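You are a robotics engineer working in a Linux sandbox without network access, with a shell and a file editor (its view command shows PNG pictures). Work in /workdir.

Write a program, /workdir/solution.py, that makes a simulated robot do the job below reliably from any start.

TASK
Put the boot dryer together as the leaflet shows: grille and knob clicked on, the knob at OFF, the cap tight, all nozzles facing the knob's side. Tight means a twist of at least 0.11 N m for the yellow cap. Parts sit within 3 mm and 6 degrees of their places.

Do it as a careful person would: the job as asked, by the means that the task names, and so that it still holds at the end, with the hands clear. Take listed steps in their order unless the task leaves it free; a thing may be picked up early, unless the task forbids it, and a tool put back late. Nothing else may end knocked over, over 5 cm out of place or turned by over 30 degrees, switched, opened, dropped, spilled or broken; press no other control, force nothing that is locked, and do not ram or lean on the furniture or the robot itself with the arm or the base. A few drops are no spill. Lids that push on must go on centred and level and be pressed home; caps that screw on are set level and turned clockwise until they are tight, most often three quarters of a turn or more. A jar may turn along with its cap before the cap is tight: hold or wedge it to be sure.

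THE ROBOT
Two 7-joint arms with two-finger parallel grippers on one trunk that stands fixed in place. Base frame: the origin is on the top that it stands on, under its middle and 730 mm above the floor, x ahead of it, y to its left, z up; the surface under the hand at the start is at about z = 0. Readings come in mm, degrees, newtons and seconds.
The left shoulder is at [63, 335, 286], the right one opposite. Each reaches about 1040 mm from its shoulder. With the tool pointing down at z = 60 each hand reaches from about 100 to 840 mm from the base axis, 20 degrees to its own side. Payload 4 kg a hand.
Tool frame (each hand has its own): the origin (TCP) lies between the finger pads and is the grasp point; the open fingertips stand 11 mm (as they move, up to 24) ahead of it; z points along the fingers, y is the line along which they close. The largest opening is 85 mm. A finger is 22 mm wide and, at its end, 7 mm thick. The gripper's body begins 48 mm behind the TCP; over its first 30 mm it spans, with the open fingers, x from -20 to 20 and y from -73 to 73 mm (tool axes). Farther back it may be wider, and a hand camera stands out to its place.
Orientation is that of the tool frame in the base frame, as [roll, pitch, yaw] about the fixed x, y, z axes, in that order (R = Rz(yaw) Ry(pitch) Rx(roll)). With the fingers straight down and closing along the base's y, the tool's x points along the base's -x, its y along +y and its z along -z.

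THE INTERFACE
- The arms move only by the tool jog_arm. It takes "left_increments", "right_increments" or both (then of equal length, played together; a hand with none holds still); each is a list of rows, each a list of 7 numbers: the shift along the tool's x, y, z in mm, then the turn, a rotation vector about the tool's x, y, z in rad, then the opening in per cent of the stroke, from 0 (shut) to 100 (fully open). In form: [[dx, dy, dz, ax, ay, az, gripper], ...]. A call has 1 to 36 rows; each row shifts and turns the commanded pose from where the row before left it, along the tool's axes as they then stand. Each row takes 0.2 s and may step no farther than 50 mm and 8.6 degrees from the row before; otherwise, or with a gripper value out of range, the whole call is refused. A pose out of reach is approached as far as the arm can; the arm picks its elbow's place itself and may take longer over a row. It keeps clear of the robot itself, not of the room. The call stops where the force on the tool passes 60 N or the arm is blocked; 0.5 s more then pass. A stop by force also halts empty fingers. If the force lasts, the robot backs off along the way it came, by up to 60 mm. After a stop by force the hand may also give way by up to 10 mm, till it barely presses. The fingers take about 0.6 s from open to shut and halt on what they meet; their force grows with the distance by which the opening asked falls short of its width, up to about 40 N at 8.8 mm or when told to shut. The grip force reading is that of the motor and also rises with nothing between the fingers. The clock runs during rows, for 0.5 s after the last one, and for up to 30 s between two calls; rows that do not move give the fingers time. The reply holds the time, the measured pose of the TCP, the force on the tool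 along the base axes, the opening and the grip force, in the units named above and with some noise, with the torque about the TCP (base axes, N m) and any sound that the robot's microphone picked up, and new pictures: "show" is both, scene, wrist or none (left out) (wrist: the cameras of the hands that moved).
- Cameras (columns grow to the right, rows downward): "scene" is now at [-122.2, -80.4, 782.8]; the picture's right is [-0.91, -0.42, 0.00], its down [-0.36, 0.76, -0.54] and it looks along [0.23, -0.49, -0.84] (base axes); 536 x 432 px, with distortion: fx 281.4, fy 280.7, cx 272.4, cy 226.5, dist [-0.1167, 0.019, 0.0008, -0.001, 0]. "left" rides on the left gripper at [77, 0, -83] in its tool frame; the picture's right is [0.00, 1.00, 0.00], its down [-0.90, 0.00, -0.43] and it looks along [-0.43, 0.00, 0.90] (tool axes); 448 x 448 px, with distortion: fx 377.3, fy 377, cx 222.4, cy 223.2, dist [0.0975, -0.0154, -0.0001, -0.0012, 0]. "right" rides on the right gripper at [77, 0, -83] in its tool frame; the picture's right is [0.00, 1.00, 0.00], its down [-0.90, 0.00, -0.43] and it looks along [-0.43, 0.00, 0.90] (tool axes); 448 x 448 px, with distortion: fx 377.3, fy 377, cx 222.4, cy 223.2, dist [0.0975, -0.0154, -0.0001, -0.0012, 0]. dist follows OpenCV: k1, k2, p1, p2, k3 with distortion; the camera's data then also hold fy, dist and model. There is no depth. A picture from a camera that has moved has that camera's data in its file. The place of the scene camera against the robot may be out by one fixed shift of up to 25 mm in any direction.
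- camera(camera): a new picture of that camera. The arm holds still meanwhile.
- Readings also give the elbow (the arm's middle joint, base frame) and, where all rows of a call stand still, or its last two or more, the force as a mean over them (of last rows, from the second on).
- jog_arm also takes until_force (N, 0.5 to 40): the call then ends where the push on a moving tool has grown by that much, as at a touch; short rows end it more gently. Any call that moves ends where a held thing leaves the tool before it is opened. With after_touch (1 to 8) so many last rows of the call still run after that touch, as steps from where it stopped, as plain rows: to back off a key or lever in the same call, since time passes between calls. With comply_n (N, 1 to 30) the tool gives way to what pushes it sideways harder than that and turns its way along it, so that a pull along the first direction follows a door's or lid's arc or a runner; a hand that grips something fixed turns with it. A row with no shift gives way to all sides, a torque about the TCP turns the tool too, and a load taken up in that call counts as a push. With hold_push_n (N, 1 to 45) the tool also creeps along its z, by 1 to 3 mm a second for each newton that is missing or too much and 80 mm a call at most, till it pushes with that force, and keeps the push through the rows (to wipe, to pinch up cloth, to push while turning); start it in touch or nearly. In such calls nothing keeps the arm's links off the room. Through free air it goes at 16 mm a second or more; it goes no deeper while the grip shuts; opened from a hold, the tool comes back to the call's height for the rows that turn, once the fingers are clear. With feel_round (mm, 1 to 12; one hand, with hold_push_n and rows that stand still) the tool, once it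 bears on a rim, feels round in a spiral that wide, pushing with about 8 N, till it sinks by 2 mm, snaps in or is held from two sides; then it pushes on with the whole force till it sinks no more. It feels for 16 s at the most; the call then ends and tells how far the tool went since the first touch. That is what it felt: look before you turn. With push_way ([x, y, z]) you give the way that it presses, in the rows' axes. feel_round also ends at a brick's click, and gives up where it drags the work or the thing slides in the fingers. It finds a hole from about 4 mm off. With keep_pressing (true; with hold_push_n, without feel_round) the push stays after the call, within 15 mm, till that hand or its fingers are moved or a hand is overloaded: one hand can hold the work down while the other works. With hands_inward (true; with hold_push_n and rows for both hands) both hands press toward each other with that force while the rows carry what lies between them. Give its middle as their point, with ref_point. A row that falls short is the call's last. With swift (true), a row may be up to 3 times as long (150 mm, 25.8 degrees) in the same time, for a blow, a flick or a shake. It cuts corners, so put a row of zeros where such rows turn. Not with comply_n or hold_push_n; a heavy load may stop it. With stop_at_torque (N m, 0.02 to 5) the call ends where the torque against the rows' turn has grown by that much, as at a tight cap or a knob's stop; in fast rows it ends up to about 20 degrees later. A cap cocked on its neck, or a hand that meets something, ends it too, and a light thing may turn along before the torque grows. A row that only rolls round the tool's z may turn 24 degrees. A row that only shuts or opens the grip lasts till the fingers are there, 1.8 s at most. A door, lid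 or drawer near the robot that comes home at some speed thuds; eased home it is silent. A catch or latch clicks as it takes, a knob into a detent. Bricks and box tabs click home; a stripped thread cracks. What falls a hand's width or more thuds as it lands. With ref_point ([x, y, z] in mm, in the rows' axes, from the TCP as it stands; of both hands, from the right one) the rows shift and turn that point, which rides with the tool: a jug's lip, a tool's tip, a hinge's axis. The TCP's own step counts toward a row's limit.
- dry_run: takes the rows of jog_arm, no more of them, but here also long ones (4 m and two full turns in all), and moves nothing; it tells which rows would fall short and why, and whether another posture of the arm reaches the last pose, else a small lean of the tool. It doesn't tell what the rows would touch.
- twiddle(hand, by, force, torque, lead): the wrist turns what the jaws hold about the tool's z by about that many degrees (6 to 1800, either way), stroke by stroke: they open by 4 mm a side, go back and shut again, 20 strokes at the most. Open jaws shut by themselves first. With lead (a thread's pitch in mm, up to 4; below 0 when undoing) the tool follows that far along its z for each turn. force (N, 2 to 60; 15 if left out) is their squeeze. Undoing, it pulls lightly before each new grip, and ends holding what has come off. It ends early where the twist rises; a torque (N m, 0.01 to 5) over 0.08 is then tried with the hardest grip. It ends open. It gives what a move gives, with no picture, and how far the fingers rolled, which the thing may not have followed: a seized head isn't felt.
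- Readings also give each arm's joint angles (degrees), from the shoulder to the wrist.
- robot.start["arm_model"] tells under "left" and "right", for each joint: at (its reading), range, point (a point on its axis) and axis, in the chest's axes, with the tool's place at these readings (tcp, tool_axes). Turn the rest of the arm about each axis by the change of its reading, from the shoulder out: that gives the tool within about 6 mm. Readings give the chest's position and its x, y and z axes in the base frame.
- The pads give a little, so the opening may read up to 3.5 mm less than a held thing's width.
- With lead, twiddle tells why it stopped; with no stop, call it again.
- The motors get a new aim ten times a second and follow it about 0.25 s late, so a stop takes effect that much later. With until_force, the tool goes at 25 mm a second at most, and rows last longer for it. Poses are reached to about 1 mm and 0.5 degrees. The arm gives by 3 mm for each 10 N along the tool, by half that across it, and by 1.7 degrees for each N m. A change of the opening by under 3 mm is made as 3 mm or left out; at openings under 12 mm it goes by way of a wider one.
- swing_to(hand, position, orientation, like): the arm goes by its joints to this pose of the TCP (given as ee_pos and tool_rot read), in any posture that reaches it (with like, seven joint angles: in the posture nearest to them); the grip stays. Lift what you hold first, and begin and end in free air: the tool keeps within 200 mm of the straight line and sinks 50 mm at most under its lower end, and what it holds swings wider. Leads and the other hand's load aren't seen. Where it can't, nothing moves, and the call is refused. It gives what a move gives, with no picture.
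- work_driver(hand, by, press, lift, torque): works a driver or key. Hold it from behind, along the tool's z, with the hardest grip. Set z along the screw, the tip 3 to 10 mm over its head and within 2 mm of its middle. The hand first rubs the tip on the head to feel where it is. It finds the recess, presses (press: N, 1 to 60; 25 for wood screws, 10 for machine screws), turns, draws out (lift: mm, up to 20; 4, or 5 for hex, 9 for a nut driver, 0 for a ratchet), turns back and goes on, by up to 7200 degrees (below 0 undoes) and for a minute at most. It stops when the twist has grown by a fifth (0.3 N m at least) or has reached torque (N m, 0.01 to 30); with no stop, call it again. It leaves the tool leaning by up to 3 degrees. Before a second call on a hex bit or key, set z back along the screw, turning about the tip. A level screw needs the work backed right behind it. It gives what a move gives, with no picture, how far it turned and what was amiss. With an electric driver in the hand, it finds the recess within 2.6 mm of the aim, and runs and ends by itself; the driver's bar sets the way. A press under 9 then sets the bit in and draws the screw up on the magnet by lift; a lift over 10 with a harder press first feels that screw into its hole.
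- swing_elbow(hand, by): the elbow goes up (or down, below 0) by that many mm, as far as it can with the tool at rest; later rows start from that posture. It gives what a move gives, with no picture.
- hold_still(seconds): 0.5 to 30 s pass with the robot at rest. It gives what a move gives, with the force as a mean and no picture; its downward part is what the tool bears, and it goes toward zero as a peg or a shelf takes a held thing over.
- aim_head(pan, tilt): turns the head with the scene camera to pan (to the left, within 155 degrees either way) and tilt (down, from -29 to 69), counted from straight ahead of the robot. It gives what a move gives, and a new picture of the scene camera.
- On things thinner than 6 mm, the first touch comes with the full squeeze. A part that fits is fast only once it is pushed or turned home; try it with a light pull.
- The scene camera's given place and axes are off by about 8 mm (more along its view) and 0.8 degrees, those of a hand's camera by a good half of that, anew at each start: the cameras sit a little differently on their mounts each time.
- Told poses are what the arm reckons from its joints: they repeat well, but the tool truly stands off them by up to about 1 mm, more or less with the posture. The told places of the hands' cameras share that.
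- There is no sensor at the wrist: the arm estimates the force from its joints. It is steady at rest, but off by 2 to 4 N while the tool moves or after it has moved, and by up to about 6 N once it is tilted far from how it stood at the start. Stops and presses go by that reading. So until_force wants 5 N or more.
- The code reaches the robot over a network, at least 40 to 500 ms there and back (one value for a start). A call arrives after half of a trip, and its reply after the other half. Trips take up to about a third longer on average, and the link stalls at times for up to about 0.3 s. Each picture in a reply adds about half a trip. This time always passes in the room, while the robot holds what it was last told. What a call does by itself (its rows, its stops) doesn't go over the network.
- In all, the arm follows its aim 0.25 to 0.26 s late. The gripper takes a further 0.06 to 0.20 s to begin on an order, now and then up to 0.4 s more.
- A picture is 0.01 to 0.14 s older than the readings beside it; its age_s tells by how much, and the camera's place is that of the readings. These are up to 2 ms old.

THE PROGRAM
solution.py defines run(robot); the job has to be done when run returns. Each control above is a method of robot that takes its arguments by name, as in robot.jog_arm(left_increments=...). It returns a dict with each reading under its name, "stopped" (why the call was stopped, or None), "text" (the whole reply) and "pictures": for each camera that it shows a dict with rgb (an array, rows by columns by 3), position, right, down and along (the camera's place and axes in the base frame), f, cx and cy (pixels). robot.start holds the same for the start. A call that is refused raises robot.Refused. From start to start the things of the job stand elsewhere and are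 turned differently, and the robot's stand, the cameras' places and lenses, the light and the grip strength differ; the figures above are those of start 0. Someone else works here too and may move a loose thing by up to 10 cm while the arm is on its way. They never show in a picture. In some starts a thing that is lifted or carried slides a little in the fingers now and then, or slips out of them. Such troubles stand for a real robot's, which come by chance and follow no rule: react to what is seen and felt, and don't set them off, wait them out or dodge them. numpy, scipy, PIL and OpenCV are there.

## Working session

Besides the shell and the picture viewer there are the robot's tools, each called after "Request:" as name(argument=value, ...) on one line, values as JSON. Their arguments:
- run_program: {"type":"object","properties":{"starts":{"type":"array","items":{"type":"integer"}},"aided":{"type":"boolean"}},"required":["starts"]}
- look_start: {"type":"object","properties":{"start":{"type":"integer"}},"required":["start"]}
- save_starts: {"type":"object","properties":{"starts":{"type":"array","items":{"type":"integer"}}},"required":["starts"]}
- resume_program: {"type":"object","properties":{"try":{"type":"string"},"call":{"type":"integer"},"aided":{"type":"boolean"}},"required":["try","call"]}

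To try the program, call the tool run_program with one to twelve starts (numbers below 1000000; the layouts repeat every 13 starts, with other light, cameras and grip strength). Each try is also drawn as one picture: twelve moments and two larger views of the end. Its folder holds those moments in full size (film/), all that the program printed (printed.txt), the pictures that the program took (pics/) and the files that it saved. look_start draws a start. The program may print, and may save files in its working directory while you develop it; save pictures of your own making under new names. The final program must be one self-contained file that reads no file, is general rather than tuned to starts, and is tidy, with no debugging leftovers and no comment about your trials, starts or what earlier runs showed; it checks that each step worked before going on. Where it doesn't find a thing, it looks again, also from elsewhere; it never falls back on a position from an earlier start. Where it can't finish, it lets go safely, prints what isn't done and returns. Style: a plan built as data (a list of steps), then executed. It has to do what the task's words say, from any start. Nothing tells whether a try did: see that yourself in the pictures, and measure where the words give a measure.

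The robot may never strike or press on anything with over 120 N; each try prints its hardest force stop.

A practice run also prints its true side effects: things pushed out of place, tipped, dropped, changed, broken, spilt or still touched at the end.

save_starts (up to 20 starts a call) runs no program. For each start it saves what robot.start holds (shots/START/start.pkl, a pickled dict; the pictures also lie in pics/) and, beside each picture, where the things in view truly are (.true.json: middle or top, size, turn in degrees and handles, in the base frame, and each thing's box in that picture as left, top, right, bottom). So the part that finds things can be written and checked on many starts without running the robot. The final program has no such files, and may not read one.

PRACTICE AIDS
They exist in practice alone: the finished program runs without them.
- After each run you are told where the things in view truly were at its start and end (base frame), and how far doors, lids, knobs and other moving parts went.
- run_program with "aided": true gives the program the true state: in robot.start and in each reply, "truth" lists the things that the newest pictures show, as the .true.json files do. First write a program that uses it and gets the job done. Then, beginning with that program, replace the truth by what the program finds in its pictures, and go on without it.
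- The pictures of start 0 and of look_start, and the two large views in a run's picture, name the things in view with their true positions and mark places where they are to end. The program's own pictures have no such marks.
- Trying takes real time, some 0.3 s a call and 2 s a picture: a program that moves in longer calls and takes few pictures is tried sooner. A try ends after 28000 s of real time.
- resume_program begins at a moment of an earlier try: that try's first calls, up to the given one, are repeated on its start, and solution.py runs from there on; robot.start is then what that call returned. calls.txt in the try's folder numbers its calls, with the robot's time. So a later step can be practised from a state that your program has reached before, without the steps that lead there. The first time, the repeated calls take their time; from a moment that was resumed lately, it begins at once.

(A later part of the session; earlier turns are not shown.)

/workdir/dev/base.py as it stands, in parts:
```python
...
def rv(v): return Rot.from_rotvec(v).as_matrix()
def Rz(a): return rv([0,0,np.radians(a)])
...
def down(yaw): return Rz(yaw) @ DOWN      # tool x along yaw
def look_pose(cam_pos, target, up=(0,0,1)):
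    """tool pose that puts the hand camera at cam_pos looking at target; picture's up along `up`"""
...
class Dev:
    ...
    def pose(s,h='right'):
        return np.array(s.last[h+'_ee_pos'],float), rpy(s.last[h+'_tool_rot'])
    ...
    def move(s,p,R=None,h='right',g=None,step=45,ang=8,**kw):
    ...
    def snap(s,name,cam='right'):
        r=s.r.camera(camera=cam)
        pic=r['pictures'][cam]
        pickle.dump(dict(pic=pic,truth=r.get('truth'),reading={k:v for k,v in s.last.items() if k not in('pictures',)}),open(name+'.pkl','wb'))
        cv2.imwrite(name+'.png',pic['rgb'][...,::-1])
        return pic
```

Request:
run_program(starts=[0], aided=true)

```text
start 0: the program crashed; ended at 3 s after 2 calls; force stops 0; side effects: none; picture: runs/003_start0/film.png
truly, at the start (base frame, mm): fan housing middle [219.0, -591.0, 38.0], turned 109.0 degrees; air duct middle [202.0, -1001.0, 51.0], turned 88.0 degrees; air duct middle [284.0, -931.0, 51.0], turned 88.0 degrees; air duct middle [204.0, -929.0, 51.0], turned 88.0 degrees; air duct middle [286.0, -860.0, 51.0], turned 88.0 degrees; air duct middle [206.0, -857.0, 51.0], turned 88.0 degrees; orange boot nozzle middle [191.0, -306.0, 56.0], turned 85.0 degrees; blue shoe nozzle middle [175.0, -236.0, 59.0], turned 85.0 degrees; orange boot nozzle middle [204.0, -170.0, 56.0], turned 85.0 degrees; blue shoe nozzle middle [187.0, -100.0, 59.0], turned 85.0 degrees; white filter middle [402.0, -954.0, 8.0], turned 96.0 degrees; green scent capsule middle [409.0, -394.0, 21.0], turned 61.0 degrees; blue grille middle [387.0, -856.0, 12.0], turned 97.0 degrees; yellow cap middle [286.0, -351.0, 13.0], turned 116.0 degrees; timer knob middle [293.0, -214.0, 9.0], turned 169.0 degrees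; leaflet middle [-84.0, -789.0, 133.0], turned 76.0 degrees
truly, at the end (base frame, mm): fan housing middle [219.0, -591.0, 38.0], turned 109.0 degrees; air duct middle [281.0, -1003.0, 51.0], turned 88.0 degrees; air duct middle [202.0, -1001.0, 51.0], turned 88.0 degrees; air duct middle [284.0, -931.0, 51.0], turned 88.0 degrees; air duct middle [204.0, -929.0, 51.0], turned 88.0 degrees; air duct middle [286.0, -860.0, 51.0], turned 88.0 degrees; air duct middle [206.0, -857.0, 51.0], turned 88.0 degrees; orange boot nozzle middle [191.0, -306.0, 56.0], turned 85.0 degrees; blue shoe nozzle middle [175.0, -236.0, 59.0], turned 85.0 degrees; orange boot nozzle middle [204.0, -170.0, 56.0], turned 85.0 degrees; blue shoe nozzle middle [187.0, -100.0, 59.0], turned 85.0 degrees; white filter middle [402.0, -954.0, 8.0], turned 96.0 degrees; green scent capsule middle [409.0, -394.0, 21.0], turned 61.0 degrees; blue grille middle [387.0, -856.0, 12.0], turned 97.0 degrees; yellow cap middle [286.0, -351.0, 13.0], turned 116.0 degrees; timer knob middle [293.0, -214.0, 9.0], turned 169.0 degrees
'tilt': 0, 'foot_top_z': [6.0, 106.0]}, {'name': 'blue shoe nozzle', 'centre': [175.0, -236.0, 59.0], 'size': [34.0, 34.0, 106.0], 'yaw': 85.0, 'tilt': 0, 'foot_top_z': [6.0, 112.0]}, {'name': 'orange boot nozzle', 'centre': [204.0, -170.0, 56.0], 'size': [34.0, 80.0, 100.0], 'yaw': 85.0, 'tilt': 0, 'foot_top_z': [6.0, 106.0]}, {'name': 'blue shoe nozzle', 'centre': [187.0, -100.0, 59.0], 'size': [34.0, 34.0, 106.0], 'yaw': 85.0, 'tilt': 0, 'foot_top_z': [6.0, 112.0]}, {'name': 'white filter', 'centre': [402.0, -954.0, 8.0], 'size': [69.0, 47.0, 15.0], 'yaw': 96.0, 'tilt': 0, 'foot_top_z': [0.0, 15.0]}, {'name': 'green scent capsule', 'centre': [409.0, -394.0, 21.0], 'size':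 [22.0, 22.0, 42.0], 'yaw': 61.0, 'tilt': 0, 'foot_top_z': [0.0, 42.0]}, {'name': 'blue grille', 'centre': [387.0, -856.0, 12.0], 'size': [80.0, 58.0, 23.0], 'yaw': 97.0, 'tilt': 0, 'foot_top_z': [0.0, 23.0]}, {'name': 'yellow cap', 'centre': [286.0, -351.0, 13.0], 'size': [39.0, 39.0, 25.0], 'yaw': 116.0, 'tilt': 0, 'foot_top_z': [0.0, 25.0]}, {'name': 'timer knob', 'centre': [293.0, -214.0, 9.0], 'size': [34.0, 34.0, 18.0], 'yaw': 169.0, 'tilt': 0, 'foot_top_z': [0.0, 18.0]}, {'name': 'leaflet', 'centre': [-84.0, -789.0, 133.0], 'size': [420.0, 193.0, 265.0], 'yaw': 76.0, 'tilt': 0, 'foot_top_z': [0.0, 265.0]}]
[ 206.59416294 -861.45326228  300.13332673] [[-1.56330353e-01  2.41921896e-01 -9.57619244e-01]
 [ 3.89775348e-02  9.70295726e-01  2.38761294e-01]
 [ 9.86935445e-01  8.60650080e-18 -1.61116193e-01]]
move right [ 300 -700  380] err [-0.8 -0.7 -0.1] 0.0 [-49.3, 17.4, 11.9, 72.3, -3.5, 90.6, -119.5]
Traceback (most recent call last):
  File "solution.py", line 64, in run
    d.swing(p,R)
    ~~~~~~~^^^^^
  File "solution.py", line 47, in swing
    s.last=s.r.swing_to(hand=h,position=[float(x) for x in p],orientation=[float(x) for x in Rot.from_matrix(R).as_euler('xyz',degrees=True)],**kw)
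           ~~~~~~~~~~~~^^^^^^^^^^^^^^^^^^^^^^^^^^^^^^^^^^^^^^^^^^^^^^^^^^^^^^^^^^^^^^^^^^^^^^^^^^^^^^^^^^^^^^^^^^^^^^^^^^^^^^^^^^^^^^^^^^^^^^^^^^^^
Refused: it found no way there; nothing moved
```

```bash
cd /workdir; cat > dev/e1.py <<'EOF'
def run(robot):
    d=Dev(robot)
    T={t['name']:t for t in robot.start['truth']['things']} if isinstance(robot.start['truth'],dict) else {t['name']:t for t in robot.start['truth']}
    L=T['leaflet']; c=np.array(L['centre']); u=Rz(L['yaw'])@[1,0,0]; n=Rz(L['yaw']-90)@[1,0,0]
    nn=n*0.82+np.array([0,0,.57])
    v=n*0.6+np.array([0,0,.8])
    d.move([200,-780,400])
    d.move([200,-780,400],down(90))
    p,R=look_pose(c+v*420,c)
    d.move(p,R)
    d.snap('leaf_all')
    up=np.cross(nn,u)
    k=0
    for b in(70,-70):
      for a in(-130,0,130):
        t=c+u*a+up*b
        p,R=look_pose(t+v*250,t)
        d.move(p,R); d.snap('leaf_%d'%k);k+=1
EOF
cat dev/base.py dev/e1.py > solution.py
```

```text
(no output)
```

Request:
run_program(starts=[0], aided=true)

```text
start 0: the program ran to its end; ended at 22 s after 16 calls; force stops 0; side effects: none; picture: runs/004_start0/film.png
truly, at the start (base frame, mm): fan housing middle [219.0, -591.0, 38.0], turned 109.0 degrees; air duct middle [202.0, -1001.0, 51.0], turned 88.0 degrees; air duct middle [284.0, -931.0, 51.0], turned 88.0 degrees; air duct middle [204.0, -929.0, 51.0], turned 88.0 degrees; air duct middle [286.0, -860.0, 51.0], turned 88.0 degrees; air duct middle [206.0, -857.0, 51.0], turned 88.0 degrees; orange boot nozzle middle [191.0, -306.0, 56.0], turned 85.0 degrees; blue shoe nozzle middle [175.0, -236.0, 59.0], turned 85.0 degrees; orange boot nozzle middle [204.0, -170.0, 56.0], turned 85.0 degrees; blue shoe nozzle middle [187.0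, -100.0, 59.0], turned 85.0 degrees; white filter middle [402.0, -954.0, 8.0], turned 96.0 degrees; green scent capsule middle [409.0, -394.0, 21.0], turned 61.0 degrees; blue grille middle [387.0, -856.0, 12.0], turned 97.0 degrees; yellow cap middle [286.0, -351.0, 13.0], turned 116.0 degrees; timer knob middle [293.0, -214.0, 9.0], turned 169.0 degrees; leaflet middle [-84.0, -789.0, 133.0], turned 76.0 degrees
truly, at the end (base frame, mm): fan housing middle [219.0, -591.0, 38.0], turned 109.0 degrees; air duct middle [281.0, -1003.0, 51.0], turned 88.0 degrees; air duct middle [202.0, -1001.0, 51.0], turned 88.0 degrees; air duct middle [204.0, -929.0, 51.0], turned 88.0 degrees; air duct middle [286.0, -860.0, 51.0], turned 88.0 degrees; air duct middle [206.0, -857.0, 51.0], turned 88.0 degrees; orange boot nozzle middle [191.0, -306.0, 56.0], turned 85.0 degrees; blue shoe nozzle middle [175.0, -236.0, 59.0], turned 85.0 degrees; orange boot nozzle middle [204.0, -170.0, 56.0], turned 85.0 degrees; blue shoe nozzle middle [187.0, -100.0, 59.0], turned 85.0 degrees; white filter middle [402.0, -954.0, 8.0], turned 96.0 degrees; green scent capsule middle [409.0, -394.0, 21.0], turned 61.0 degrees; yellow cap middle [286.0, -351.0, 13.0], turned 116.0 degrees; timer knob middle [293.0, -214.0, 9.0], turned 169.0 degrees; leaflet middle [-84.0, -789.0, 133.0], turned 76.0 degrees; red side board middle [390.0, 70.0, 43.0], turned 90.0 degrees
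move right [ 200 -780  400] err [ 0.7 -0.1  0.1] 0.1 [-63.8, 22.2, 15.3, 62.0, -5.7, 96.4, -102.7]
move right [ 200 -780  400] err [-0.4  0.3  0.4] 0.3 [-39.5, 29.6, 64.5, 63.2, -27.3, 101.7, -175.0]
move right [ 123.8 -840.8  362.3] err [55.2 44.7 27.5] 70.1 [-57.9, 38.8, 35.4, 41.9, -9.7, 117.4, -166.3]
move right [ -45.4 -932.6  283.7] err [217.1 131.8 104.3] 67.7 [-61.8, 38.8, 25.6, 40.5, -3.2, 117.6, -166.7]
move right [ -13.9 -806.5  283.7] err [170.9   4.7  97.7] 63.2 [-60.4, 39.9, 30.3, 41.7, -3.1, 117.3, -160.4]
move right [  17.5 -680.3  283.7] err [-0.5  0.1  0.7] 0.5 [-45.8, 35.6, 24.9, 97.5, 34.7, 90.7, -135.3]
move right [  32.  -951.9  168.9] err [0.7 0.4 0.1] 0.3 [-67.8, 81.1, 25.2, 16.5, 32.0, 112.3, -110.2]
move right [  63.5 -825.8  168.9] err [ 0.  -0.1  0.2] 0.6 [-54.3, 61.2, 22.1, 65.9, 30.4, 93.5, -130.5]
move right [  94.9 -699.6  168.9] err [ 1.3 -0.4  0.4] 0.0 [-43.4, 52.0, 20.6, 89.0, 26.5, 88.1, -143.5]
```

```bash
cd /workdir; ls runs/004_start0 runs/004_start0/*/ | head -70; cat > dev/mont.py <<'EOF'
import sys
from PIL import Image
# usage: mont.py out cols scale files...
out,cols,sc=sys.argv[1],int(sys.argv[2]),float(sys.argv[3])
ims=[Image.open(f).convert('RGB') for f in sys.argv[4:]]
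w=int(max(i.width for i in ims)*sc);h=int(max(i.height for i in ims)*sc)
W=Image.new('RGB',(w*cols,h*((len(ims)+cols-1)//cols)))
for k,i in enumerate(ims): W.paste(i.resize((int(i.width*sc),int(i.height*sc)),Image.LANCZOS),((k%cols)*w,(k//cols)*h))
W.save(out)
EOF
f=$(find runs/004_start0 -name 'leaf_all.png'); dd=$(dirname $f); python3 dev/mont.py tmp/m.png 2 1.8 $dd/leaf_2.png $dd/leaf_3.png $dd/leaf_4.png $dd/leaf_5.png
```

```text
runs/004_start0:
calls.txt
film
film.png
leaf_0.pkl
leaf_0.png
leaf_1.pkl
leaf_1.png
leaf_2.pkl
leaf_2.png
leaf_3.pkl
leaf_3.png
leaf_4.pkl
leaf_4.png
leaf_5.pkl
leaf_5.png
leaf_all.pkl
leaf_all.png
pics
printed.txt
solution.py

runs/004_start0/film/:
00_0s.png
01_0s.png
02_5s.png
03_5s.png
04_5s.png
05_11s.png
06_11s.png
07_17s.png
08_17s.png
09_17s.png
10_22s.png
11_22s.png

runs/004_start0/pics/:
000_left.json
000_left.png
000_right.json
000_right.png
000_scene.json
000_scene.png
005_right.json
005_right.png
007_right.json
007_right.png
010_right.json
010_right.png
012_right.json
012_right.png
015_right.json
015_right.png
017_right.json
017_right.png
019_right.json
019_right.png
```

View /workdir/tmp/m.png

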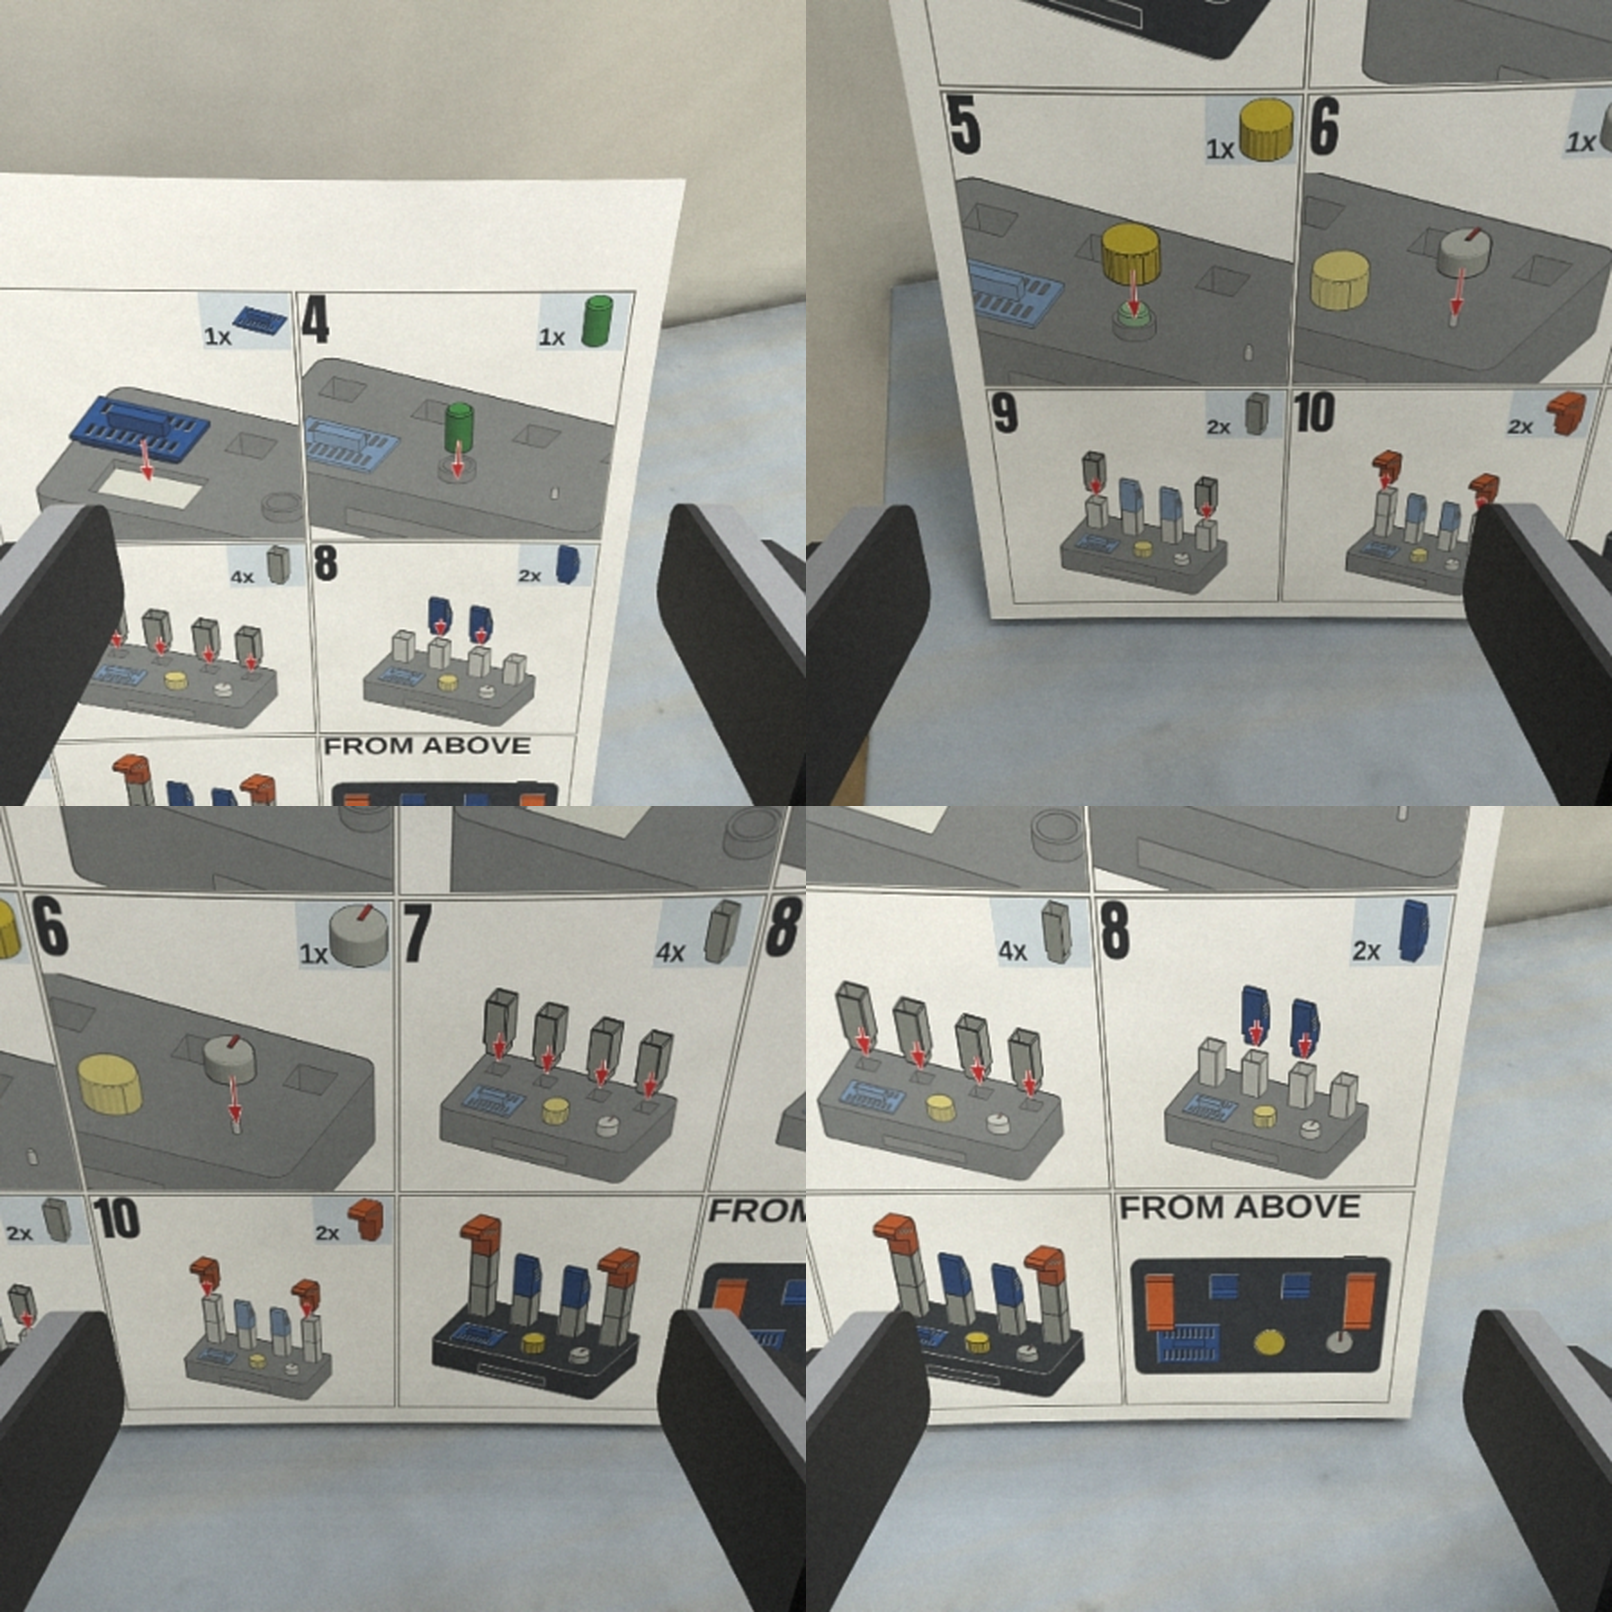

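```bash
cd /workdir
cat > dev/kin.py <<'EOF'
import numpy as np
from scipy.spatial.transform import Rotation as Rot
from scipy.optimize import least_squares
def rod(a,t):
    K=np.array([[0,-a[2],a[1]],[a[2],0,-a[0]],[-a[1],a[0],0]])
    return np.eye(3)+np.sin(t)*K+(1-np.cos(t))*K@K
class Arm:
    def __init__(s,start,h):
        m=start['arm_model'][h]; C=np.array(start['chest axes']).T; c=np.array(start['chest position'])
        s.at=np.array(m['at']); s.rng=np.array(m['range']); s.pt=np.array(m['point'])@C.T+c; s.ax=np.array(m['axis'])@C.T
        s.ax/=np.linalg.norm(s.ax,axis=1)[:,None]
        s.tcp=C@m['tcp']+c; s.R=C@np.array(m['tool_axes']).T
    def fk(s,q):
        R=np.eye(3);t=np.zeros(3);P=[];A=[]
        for i in range(7):
            P.append(R@s.pt[i]+t);A.append(R@s.ax[i])
            Q=rod(s.ax[i],np.radians(q[i]-s.at[i])); t=t+R@(s.pt[i]-Q@s.pt[i]); R=R@Q
        return R@s.tcp+t,R@s.R,np.array(P),np.array(A)
    def ik(s,p,R,q0,w=0.02):
        def f(q):
            a,B,_,_=s.fk(q)
            return np.r_[a-p,Rot.from_matrix(B@R.T).as_rotvec()*300,w*q[2]]
        q0=np.clip(q0,s.rng[:,0]+1.1,s.rng[:,1]-1.1)
        r=least_squares(f,q0,bounds=(s.rng[:,0]+1,s.rng[:,1]-1))
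        return r.x,np.linalg.norm(r.fun[:6])
EOF
cat > tmp/t.py <<'EOF'
import sys,pickle; sys.path.insert(0,'dev')
from kin import *; from base import *
np.set_printoptions(precision=0,suppress=True,linewidth=200)
st=pickle.load(open('shots/0/start.pkl','rb'))
A=Arm(st,'right')
p,R,P,_=A.fk([-43.4, 52.0, 20.6, 89.0, 26.5, 88.1, -143.5]); print(p,P)
for xy in [(175,-330),(190,-330),(165,-240),(165,-160),(170,-385),(150,-400),(150,-480),(250,-330),(280,-330)]:
  for z in (80,140,220,300):
    out=[]
    for tilt in (0,15,30):
        R=rv([0,np.radians(tilt),0])@down(0)
        az=np.degrees(np.arctan2(xy[1]+330,xy[0]-60))
        q,e=A.ik(np.array([*xy,z]),R,[-az,-10,0,130,0,60,-az])
        out.append(f'{tilt}: e={e:.0f} {q}')
    print(xy,z,' | '.join(out))
EOF
python3 tmp/t.py
```

```text
[  96. -701.  170.] [[  60. -330.  158.]
 [  56. -334.  286.]
 [ 172. -452.  415.]
 [ 298. -563.  543.]
 [ 342. -697.  390.]
 [ 362. -767.  313.]
 [ 218. -731.  235.]]
(175, -330) 80 0: e=68 [-121.  -38.  -87.  144.  -42.   54.   67.] | 15: e=19 [-52.  55. -86. 144.  51.  62. -76.] | 30: e=0 [ -0.  29.  -0. 139.   0.  42.   0.]
(175, -330) 140 0: e=36 [-88. -24. -60. 144. -24.  55.  46.] | 15: e=0 [ -6.   4.  -6. 144.   1.  47.  -0.] | 30: e=0 [ -0.  17.  -0. 135.   0.  57.   0.]
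(175, -330) 220 0: e=0 [ -1. -23.  -0. 140.  -0.  63.   1.] | 15: e=0 [ -0.  -8.  -0. 134.   0.  69.   0.] | 30: e=0 [ -0.   6.   0. 128.   0.  76.   0.]
(175, -330) 300 0: e=0 [ -1. -28.  -0. 127.  -0.  81.   1.] | 15: e=0 [ -0. -14.   0. 122.   0.  87.   0.] | 30: e=0 [ -0.  -2.   0. 118.   0.  94.   0.]
(190, -330) 80 0: e=58 [-123.  -40.  -87.  144.  -46.   55.   71.] | 15: e=8 [-52.  54. -85. 144.  52.  61. -76.] | 30: e=0 [ -0.  29.  -0. 136.   0.  44.   0.]
(190, -330) 140 0: e=27 [-88. -20. -65. 144. -22.  50.  40.] | 15: e=0 [ -0.   6.  -0. 142.   0.  47.   0.] | 30: e=0 [ -0.  19.  -0. 133.   0.  58.   0.]
(190, -330) 220 0: e=0 [ -1. -20.  -0. 139.  -0.  61.   1.] | 15: e=0 [ -0.  -6.  -0. 132.   0.  69.   0.] | 30: e=0 [ -0.   8.   0. 126.   0.  77.   0.]
(190, -330) 300 0: e=0 [ -1. -25.  -0. 126.  -0.  80.   1.] | 15: e=0 [ -0. -12.   0. 120.   0.  87.   0.] | 30: e=0 [ -0.   0.   0. 116.   0.  94.   0.]
(165, -240) 80 0: e=52 [ -16.   43.  -86.  144.   52.   54. -111.] | 15: e=11 [ -26.   54.  -85.  144.   52.   55. -101.] | 30: e=0 [ 19.  29.  -0. 138. -14.  43.  -6.]
(165, -240) 140 0: e=22 [-47. -17. -68. 144. -20.  47.  -5.] | 15: e=0 [ 26.   5.  -0. 143.  -9.  46. -19.] | 30: e=0 [ 19.  18.  -0. 135. -11.  57. -10.]
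(165, -240) 220 0: e=0 [ 40. -19.  -0. 138.  -0.  60. -40.] | 15: e=0 [ 26.  -7.  -0. 133.  -7.  68. -22.] | 30: e=0 [ 19.   6.  -0. 127. -10.  75. -14.]
(165, -240) 300 0: e=0 [ 40. -24.  -0. 125.  -0.  79. -40.] | 15: e=0 [ 26. -13.  -0. 121.  -6.  86. -24.] | 30: e=0 [ 19.  -1.  -0. 117.  -9.  92. -17.]
(165, -160) 80 0: e=11 [   5.   49.  -85.  144.   64.   55. -138.] | 15: e=0 [ 42.  21.  -0. 141. -20.  31. -24.] | 30: e=0 [ 33.  31.  -0. 132. -22.  46. -13.]
(165, -160) 140 0: e=0 [-86. -85. -36. 141. -41. 116.  62.] | 15: e=0 [ 42.  10.  -0. 136. -14.  46. -31.] | 30: e=0 [ 33.  21.  -0. 129. -19.  58. -19.]
(165, -160) 220 0: e=0 [ 58.  -9.  -0. 132.  -0.  57. -58.] | 15: e=0 [ 42.  -0.  -0. 127. -11.  65. -37.] | 30: e=0 [ 33.  11.  -0. 122. -16.  74. -25.]
(165, -160) 300 0: e=0 [ 58. -14.  -0. 120.  -0.  74. -58.] | 15: e=0 [ 42.  -6.  -0. 116. -10.  82. -40.] | 30: e=0 [ 33.   4.  -0. 112. -16.  90. -29.]
(170, -385) 80 0: e=62 [-85.  41. -87. 144.  49.  53. -41.] | 15: e=17 [-68.  54. -85. 144.  53.  66. -61.] | 30: e=0 [-12.  29.   0. 139.   9.  42.   4.]
(170, -385) 140 0: e=31 [-115.  -22.  -63.  144.  -23.   52.   70.] | 15: e=0 [-17.   4.   0. 144.   6.  47.  12.] | 30: e=0 [-12.  17.   0. 135.   7.  57.   7.]
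(170, -385) 220 0: e=0 [-27. -22.   0. 140.  -0.  62.  27.] | 15: e=0 [-17.  -8.   0. 134.   5.  69.  14.] | 30: e=0 [-12.   6.   0. 128.   6.  76.   9.]
(170, -385) 300 0: e=0 [-27. -26.   0. 126.  -0.  80.  27.] | 15: e=0 [-17. -14.   0. 122.   4.  87.  16.] | 30: e=0 [-12.  -2.  -0. 118.   6.  93.  11.]
(150, -400) 80 0: e=68 [-97.  40. -87. 144.  47.  53. -27.] | 15: e=27 [-75.  54. -86. 144.  52.  68. -54.] | 30: e=0 [-16.  28.   0. 142.  13.  40.   4.]
(150, -400) 140 0: e=36 [-126.  -25.  -60.  144.  -24.   55.   84.] | 15: e=1 [-89.  14. -75. 144.  22.  50.  -4.] | 30: e=0 [-16.  16.   0. 138.  10.  55.   9.]
(150, -400) 220 0: e=0 [-39. -23.   0. 140.  -0.  63.  39.] | 15: e=0 [-23. -10.   0. 135.   6.  69.  20.] | 30: e=0 [-16.   4.   0. 130.   8.  75.  12.]
(150, -400) 300 0: e=0 [-39. -28.   0. 127.  -0.  81.  39.] | 15: e=0 [-23. -16.   0. 123.   6.  87.  22.] | 30: e=0 [-16.  -4.   0. 120.   8.  93.  15.]
(150, -480) 80 0: e=28 [-114.   47.  -86.  144.   60.   55.  -18.] | 15: e=0 [-59.  22. -22. 144.  33.  32.   7.] | 30: e=0 [-32.  30.   0. 136.  23.  43.  11.]
(150, -480) 140 0: e=1 [-132.    3.  -72.  144.    5.   35.   56.] | 15: e=0 [-42.   8.   0. 139.  14.  45.  31.] | 30: e=0 [-32.  19.   0. 132.  18.  56.  18.]
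(150, -480) 220 0: e=0 [-60. -13.  -0. 135.  -0.  58.  60.] | 15: e=0 [-42.  -4.   0. 130.  11.  65.  36.] | 30: e=0 [-32.   8.   0. 125.  16.  74.  24.]
(150, -480) 300 0: e=0 [-60. -18.   0. 122.  -0.  76.  60.] | 15: e=0 [-42. -10.   0. 119.  10.  83.  39.] | 30: e=0 [-32.   1.   0. 115.  15.  90.  28.]
(250, -330) 80 0: e=18 [-54.  48. -85. 144.  63.  55. -79.] | 15: e=0 [ -0.  23.  -0. 137.   0.  35.   0.] | 30: e=0 [ -0.  33.   0. 125.   0.  52.   0.]
(250, -330) 140 0: e=0 [ -0.   1.   0. 144.  -0.  35.   0.] | 15: e=0 [ -0.  12.  -0. 133.   0.  50.   0.] | 30: e=0 [ -0.  24.   0. 123.   0.  63.   0.]
(250, -330) 220 0: e=0 [ -0. -10.  -0. 133.  -0.  57.   0.] | 15: e=0 [ -0.   2.   0. 124.   0.  68.   0.] | 30: e=0 [ -0.  15.   0. 116.   0.  79.   0.]
(250, -330) 300 0: e=0 [ -0. -16.   0. 121.  -0.  75.   0.] | 15: e=0 [ -0.  -3.   0. 113.   0.  85.   0.] | 30: e=0 [ -0.   8.   0. 107.   0.  95.   0.]
(280, -330) 80 0: e=0 [-30.  22. -38. 144.  36.  23. -39.] | 15: e=0 [ -0.  25.  -0. 132.   0.  38.   0.] | 30: e=0 [ -0.  35.   0. 120.   0.  55.   0.]
(280, -330) 140 0: e=0 [ -0.   5.  -0. 139.  -0.  36.   0.] | 15: e=0 [ -0.  16.  -0. 128.   0.  52.   0.] | 30: e=0 [ -0.  27.   0. 117.   0.  66.   0.]
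(280, -330) 220 0: e=0 [ -0.  -6.   0. 129.  -0.  56.   0.] | 15: e=0 [ -0.   6.   0. 120.   0.  69.   0.] | 30: e=0 [ -0.  18.   0. 111.   0.  81.   0.]
(280, -330) 300 0: e=0 [ -0. -11.   0. 118.  -0.  73.   0.] | 15: e=0 [ -0.   1.   0. 109.   0.  85.   0.] | 30: e=0 [ -0.  12.  -0. 102.   0.  96.   0.]
```

```bash
cd /workdir; cat > dev/e1.py <<'EOF'
def run(robot):
    d=Dev(robot)
    th=robot.start['truth']['things'] if isinstance(robot.start['truth'],dict) else robot.start['truth']
    T={t['name']:t for t in th}
    L=T['leaflet']; c=np.array(L['centre']); u=Rz(L['yaw'])@[1,0,0]; n=Rz(L['yaw']-90)@[1,0,0]
    nn=n*0.82+np.array([0,0,.57])
    v=n*0.6+np.array([0,0,.8])
    d.move([300,-700,380])
    d.move([300,-700,380],down(270))
    d.move([300,-700,380],down(0))
    def look(name,t,dist,el,az=0):
        v=Rz(az)@np.array([np.cos(np.radians(el)),0,np.sin(np.radians(el))])
        p,R=look_pose(np.array(t)+v*dist,t,up=-(Rz(az)@[1,0,0])+np.array([0,0,1]))
        p0,R0=d.pose()
        if np.linalg.norm(p0-p)>120 and min(p0[2],p[2])<170:
            d.move([p0[0],p0[1],max(p0[2],200)]); d.move([p[0],p[1],max(p[2],200)],R)
        d.move(p,R); d.snap(name)
    look('leaf_a',c+np.array([0,0,30]),420,45,-14)
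    look('leaf_b',c+np.array([0,0,50])-u*100,300,45,-14)
    H=np.array(T['fan housing']['centre']); hy=T['fan housing']['yaw']; hu=Rz(hy)@[1,0,0]; hn=Rz(hy-90)@[1,0,0]
    top=H+[0,0,38]
    look('h_all',top,400,80,hy-90)
    look('h_all2',top,380,55,hy-90)
    for k,a in enumerate((-90,0,90)):
        look('h_%d'%k,top+hu*a+hn*40,160,80,hy-90)
        look('h_o%d'%k,top+hu*a+hn*40,170,50,hy-90)
    look('h_sock',top+hu*40-hn*40,160,85,hy-90)
    for nm,key in(('filter','white filter'),('grille','blue grille'),('caps','green scent capsule'),('cap','yellow cap'),('knob','timer knob')):
        look(nm+'_a',T[key]['centre'],170,75)
        look(nm+'_b',T[key]['centre'],170,45)
    look('noz_a',[190,-200,60],380,60)
    look('noz_b',[190,-260,60],260,35)
    look('noz_c',[190,-140,60],260,35,-20)
    look('noz_d',[190,-200,60],330,80)
    look('duct_a',[245,-930,50],300,60,-30)
    look('duct_b',[285,-860,40],220,30,10)
EOF
cat dev/base.py dev/e1.py > solution.py
```

```text
(no output)
```

Request:
run_program(starts=[0], aided=true)

```text
start 0: the program ran to its end; ended at 111 s after 87 calls; force stops 0; side effects: none; picture: runs/005_start0/film.png
truly, at the start (base frame, mm): fan housing middle [219.0, -591.0, 38.0], turned 109.0 degrees; air duct middle [202.0, -1001.0, 51.0], turned 88.0 degrees; air duct middle [284.0, -931.0, 51.0], turned 88.0 degrees; air duct middle [204.0, -929.0, 51.0], turned 88.0 degrees; air duct middle [286.0, -860.0, 51.0], turned 88.0 degrees; air duct middle [206.0, -857.0, 51.0], turned 88.0 degrees; orange boot nozzle middle [191.0, -306.0, 56.0], turned 85.0 degrees; blue shoe nozzle middle [175.0, -236.0, 59.0], turned 85.0 degrees; orange boot nozzle middle [204.0, -170.0, 56.0], turned 85.0 degrees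; blue shoe nozzle middle [187.0, -100.0, 59.0], turned 85.0 degrees; white filter middle [402.0, -954.0, 8.0], turned 96.0 degrees; green scent capsule middle [409.0, -394.0, 21.0], turned 61.0 degrees; blue grille middle [387.0, -856.0, 12.0], turned 97.0 degrees; yellow cap middle [286.0, -351.0, 13.0], turned 116.0 degrees; timer knob middle [293.0, -214.0, 9.0], turned 169.0 degrees; leaflet middle [-84.0, -789.0, 133.0], turned 76.0 degrees
truly, at the end (base frame, mm): fan housing middle [219.0, -591.0, 38.0], turned 109.0 degrees; air duct middle [281.0, -1003.0, 51.0], turned 88.0 degrees; air duct middle [202.0, -1001.0, 51.0], turned 88.0 degrees; air duct middle [284.0, -931.0, 51.0], turned 88.0 degrees; air duct middle [204.0, -929.0, 51.0], turned 88.0 degrees; air duct middle [286.0, -860.0, 51.0], turned 88.0 degrees; air duct middle [206.0, -857.0, 51.0], turned 88.0 degrees; orange boot nozzle middle [191.0, -306.0, 56.0], turned 85.0 degrees; blue shoe nozzle middle [175.0, -236.0, 59.0], turned 85.0 degrees; orange boot nozzle middle [204.0, -170.0, 56.0], turned 85.0 degrees; blue shoe nozzle middle [187.0, -100.0, 59.0], turned 85.0 degrees; green scent capsule middle [411.0, -394.0, 21.0], turned 62.0 degrees; yellow cap middle [286.0, -351.0, 13.0], turned 116.0 degrees; timer knob middle [293.0, -214.0, 9.0], turned 169.0 degrees; red side board middle [390.0, 70.0, 43.0], turned 90.0 degrees; red side board middle [336.0, 70.0, 43.0], turned 90.0 degrees
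r [ 0.3  0.  -0.7] 0.3 [-29.7, 72.4, -57.1, 69.0, 41.2, 104.5, 153.4]
move right [ 476.6 -394.    40.9] err [-7.8 -0.2 13.4] 12.9 [-13.8, 78.3, -25.2, 45.9, 21.9, 117.5, 173.0]
move right [ 468.8 -394.2  200. ] err [  -0.9    0.4 -121.9] 0.5 [-12.5, 74.7, -20.1, 47.8, 17.7, 117.4, 175.2]
move right [ 334.6 -351.   200. ] err [-1.4 -1.  -0.3] 0.4 [-24.0, 38.4, -34.0, 95.4, 13.3, 92.8, 164.3]
move right [ 334.6 -351.    64.1] err [0.1 0.8 0.3] 0.7 [-20.8, 53.1, -29.2, 99.3, 19.0, 76.2, 161.5]
move right [ 353.6 -351.    32.9] err [0.5 0.9 6.8] 1.5 [-14.0, 76.5, -24.1, 71.0, 15.8, 106.7, 164.2]
move right [ 354.1 -350.1  200. ] err [  1.2  -2.8 -10.2] 1.2 [-7.7, 58.6, -10.2, 74.8, 5.6, 117.4, 175.3]
move right [ 341.6 -214.   200. ] err [-1.1  0.8 -1.1] 0.5 [-4.2, 39.8, -29.3, 90.8, 2.4, 91.3, 154.1]
move right [ 341.6 -214.    60.1] err [ 0.9 -1.   0.4] 0.4 [-2.5, 53.5, -25.5, 95.6, 7.1, 73.4, 155.0]
move right [ 360.6 -214.    28.9] err [-0.2  0.4  0.2] 0.5 [0.4, 79.7, -23.5, 64.5, 3.8, 106.7, 157.7]
move right [ 360.4 -213.6  200. ] err [ 1.4 -0.3 -3. ] 0.7 [-2.7, 62.7, -29.2, 69.7, -1.3, 117.4, 151.1]
move right [ 355.1 -200.   278.6] err [ 0.4 -0.7 -0. ] 0.3 [-3.6, 46.9, -32.9, 73.5, -2.4, 115.1, 148.5]
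move right [ 355.1 -200.   278.6] err [ 0.3  0.  -0.2] 0.3 [-3.5, 47.2, -32.8, 73.3, -2.5, 115.3, 148.4]
move right [ 355.4 -200.   278.4] err [-0.1  0.   0.1] 0.0 [-3.5, 47.2, -32.8, 73.3, -2.5, 115.3, 148.4]
move right [ 333.8 -260.   200. ] err [11.7 33.5 43.7] 13.7 [-7.3, 56.2, -35.1, 74.7, -0.8, 117.4, 148.2]
move right [ 333.8 -260.   119.5] err [0.3 0.2 0.1] 0.2 [-8.0, 75.6, -30.2, 72.0, 4.9, 116.1, 153.1]
move right [ 325.1 -189.2  119.5] err [ 0.6 -0.9  0.4] 0.1 [-12.9, 73.8, -30.9, 79.6, -9.6, 102.4, 145.5]
move right [ 325.7 -190.1  200. ] err [-0.8  0.5  0.3] 0.2 [-13.9, 64.7, -32.5, 82.5, -14.1, 107.0, 142.6]
move right [ 261.7 -200.   272.7] err [ 0.1 -0.5 -0.8] 0.2 [-13.3, 24.6, -44.4, 101.4, -1.6, 91.1, 147.2]
move right [ 261.7 -200.   272.7] err [ 0.5 -0.2  0.3] 0.2 [-13.3, 24.7, -44.4, 101.1, -1.6, 91.4, 147.2]
move right [ 353.4 -992.6  199.4] err [-44.  386.3  33.7] 17.6 [-58.9, 53.0, -48.4, 71.4, 34.2, 117.4, 175.3]
move right [ 309.4 -606.3  233.1] err [0.3 0.3 0.2] 0.1 [-58.8, 52.9, -48.4, 71.4, 34.2, 117.3, 175.3]
move right [ 397.  -840.2  200. ] err [-87.2 234.2  33.2] 47.2 [-58.8, 52.9, -48.4, 71.4, 34.2, 117.3, 175.3]
move right [ 397.  -840.2   66.8] err [-87.3 232.2 163.5] 46.8 [-58.7, 53.3, -48.2, 71.4, 34.7, 117.3, 175.4]
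```

```bash
cd /workdir; head -24 runs/005_start0/printed.txt | cut -c1-140; tail -22 runs/005_start0/calls.txt | cut -c1-200 | head -5; cd runs/005_start0; python3 ../../dev/mont.py ../../tmp/m.png 3 1.2 leaf_a.png leaf_b.png h_all.png h_all2.png h_0.png h_1.png h_2.png h_o2.png h_o1.png
```

```text
move right [ 300 -700  380] err [-0.6 -0.4  0.2] 0.0 [-49.2, 17.4, 11.9, 72.3, -3.5, 90.6, -119.5]
move right [ 300 -700  380] err [0.2 0.8 0.5] 0.1 [-59.6, 17.6, -3.7, 71.9, 1.1, 90.6, -33.7]
move right [ 300 -700  380] err [ 0.4 -0.6  0.5] 0.3 [-70.2, 18.8, -19.9, 71.4, 6.5, 90.7, 51.5]
move right [ 153.1 -848.1  359.7] err [113.9 113.5  18.5] 131.0 [-75.1, 37.7, -21.3, 45.7, 4.1, 117.4, 88.6]
move right [  46.6 -924.6  294.9] err [219.5 189.5  82.4] 130.6 [-72.5, 37.2, -14.0, 45.7, 0.5, 117.6, 91.7]
move right [ 298.3 -563.7  357.6] err [ -32.2 -168.9   20.3] 160.1 [-70.1, 36.4, -8.3, 46.4, -2.2, 117.4, 95.6]
move right [ 392.6 -531.2  279.4] err [-125.7 -200.6   97.4] 156.9 [-71.7, 36.6, -12.8, 46.6, 0.1, 117.2, 94.3]
move right [ 266.9 -731.8  376.8] err [0. 0. 0.] 0.1 [-71.7, 36.6, -12.8, 46.6, 0.1, 117.3, 94.3]
move right [ 326.  -649.3  200. ] err [-58.9 -80.2 174.5] 156.5 [-69.2, 36.5, -7.6, 46.9, -2.0, 117.6, 99.0]
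move right [ 326.  -649.3  121.3] err [-54.1 -74.5 236. ] 144.9 [-64.4, 37.7, -0.8, 48.3, -3.2, 117.5, 111.7]
move right [ 271.9 -723.8  357.3] err [-0.2 -0.1  0.3] 0.1 [-64.5, 37.7, -0.8, 48.3, -3.2, 117.5, 111.7]
move right [ 348.2 -641.7  200. ] err [-76.6 -82.2 156.1] 142.3 [-67.1, 38.0, -7.7, 48.4, 0.1, 117.2, 109.5]
move right [ 348.2 -641.7  101.8] err [-75.3 -80.7 251.9] 140.7 [-65.1, 38.1, -3.1, 48.6, -1.9, 117.4, 112.6]
move right [ 272.9 -722.4  353.7] err [-0.1 -0.1 -0.1] 0.0 [-65.1, 38.1, -3.2, 48.6, -1.9, 117.4, 112.6]
move right [ 296.7 -564.2  200. ] err [-0.5  0.5  0.1] 0.2 [-64.2, 52.1, -73.8, 99.9, 50.3, 106.5, 175.4]
move right [ 296.7 -564.2  121.3] err [-0.8 -0.6 -0.6] 0.6 [-61.5, 59.4, -67.5, 104.0, 56.0, 99.3, 170.1]
move right [ 318.9 -556.6  101.8] err [0.9 0.7 1.1] 0.4 [-39.4, 72.4, -48.2, 84.4, 53.0, 117.5, 171.1]
move right [ 267.4 -479.1  121.3] err [-0.  -0.4 -0.3] 0.5 [-54.3, 53.7, -66.2, 115.0, 47.5, 89.9, 158.7]
move right [ 289.6 -471.5  101.8] err [-0.2  0.8 -0.9] 0.4 [-33.7, 71.5, -49.1, 93.8, 42.8, 111.4, 158.6]
move right [ 289.4 -470.7  200. ] err [-0.8 -1.   0.8] 0.3 [-34.4, 58.6, -50.3, 94.5, 35.9, 117.4, 164.2]
move right [ 204.2 -553.8  200. ] err [ 0.6 -0.   0. ] 0.2 [-82.3, 45.8, -83.8, 117.2, 48.0, 97.6, 175.4]
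move right [ 204.2 -553.8  124.8] err [-0.3  0.4 -1. ] 0.5 [-76.7, 53.5, -74.9, 122.6, 55.8, 90.2, 167.5]
move right [ 203.9 -553.4  200. ] err [-0.5 -0.4  1.3] 0.5 [-82.6, 45.5, -84.1, 117.3, 47.9, 97.6, 175.6]
move right [ 450.6 -954.   200. ] err [-197.6  319.5   -0.6] 17.0 [-79.1, 63.1, -89.1, 99.4, 60.8, 117.5, 175.6]
66 86.8 s jog_arm
67 87.2 s camera
68 89.1 s jog_arm
69 90.4 s jog_arm
70 91.5 s jog_arm
```

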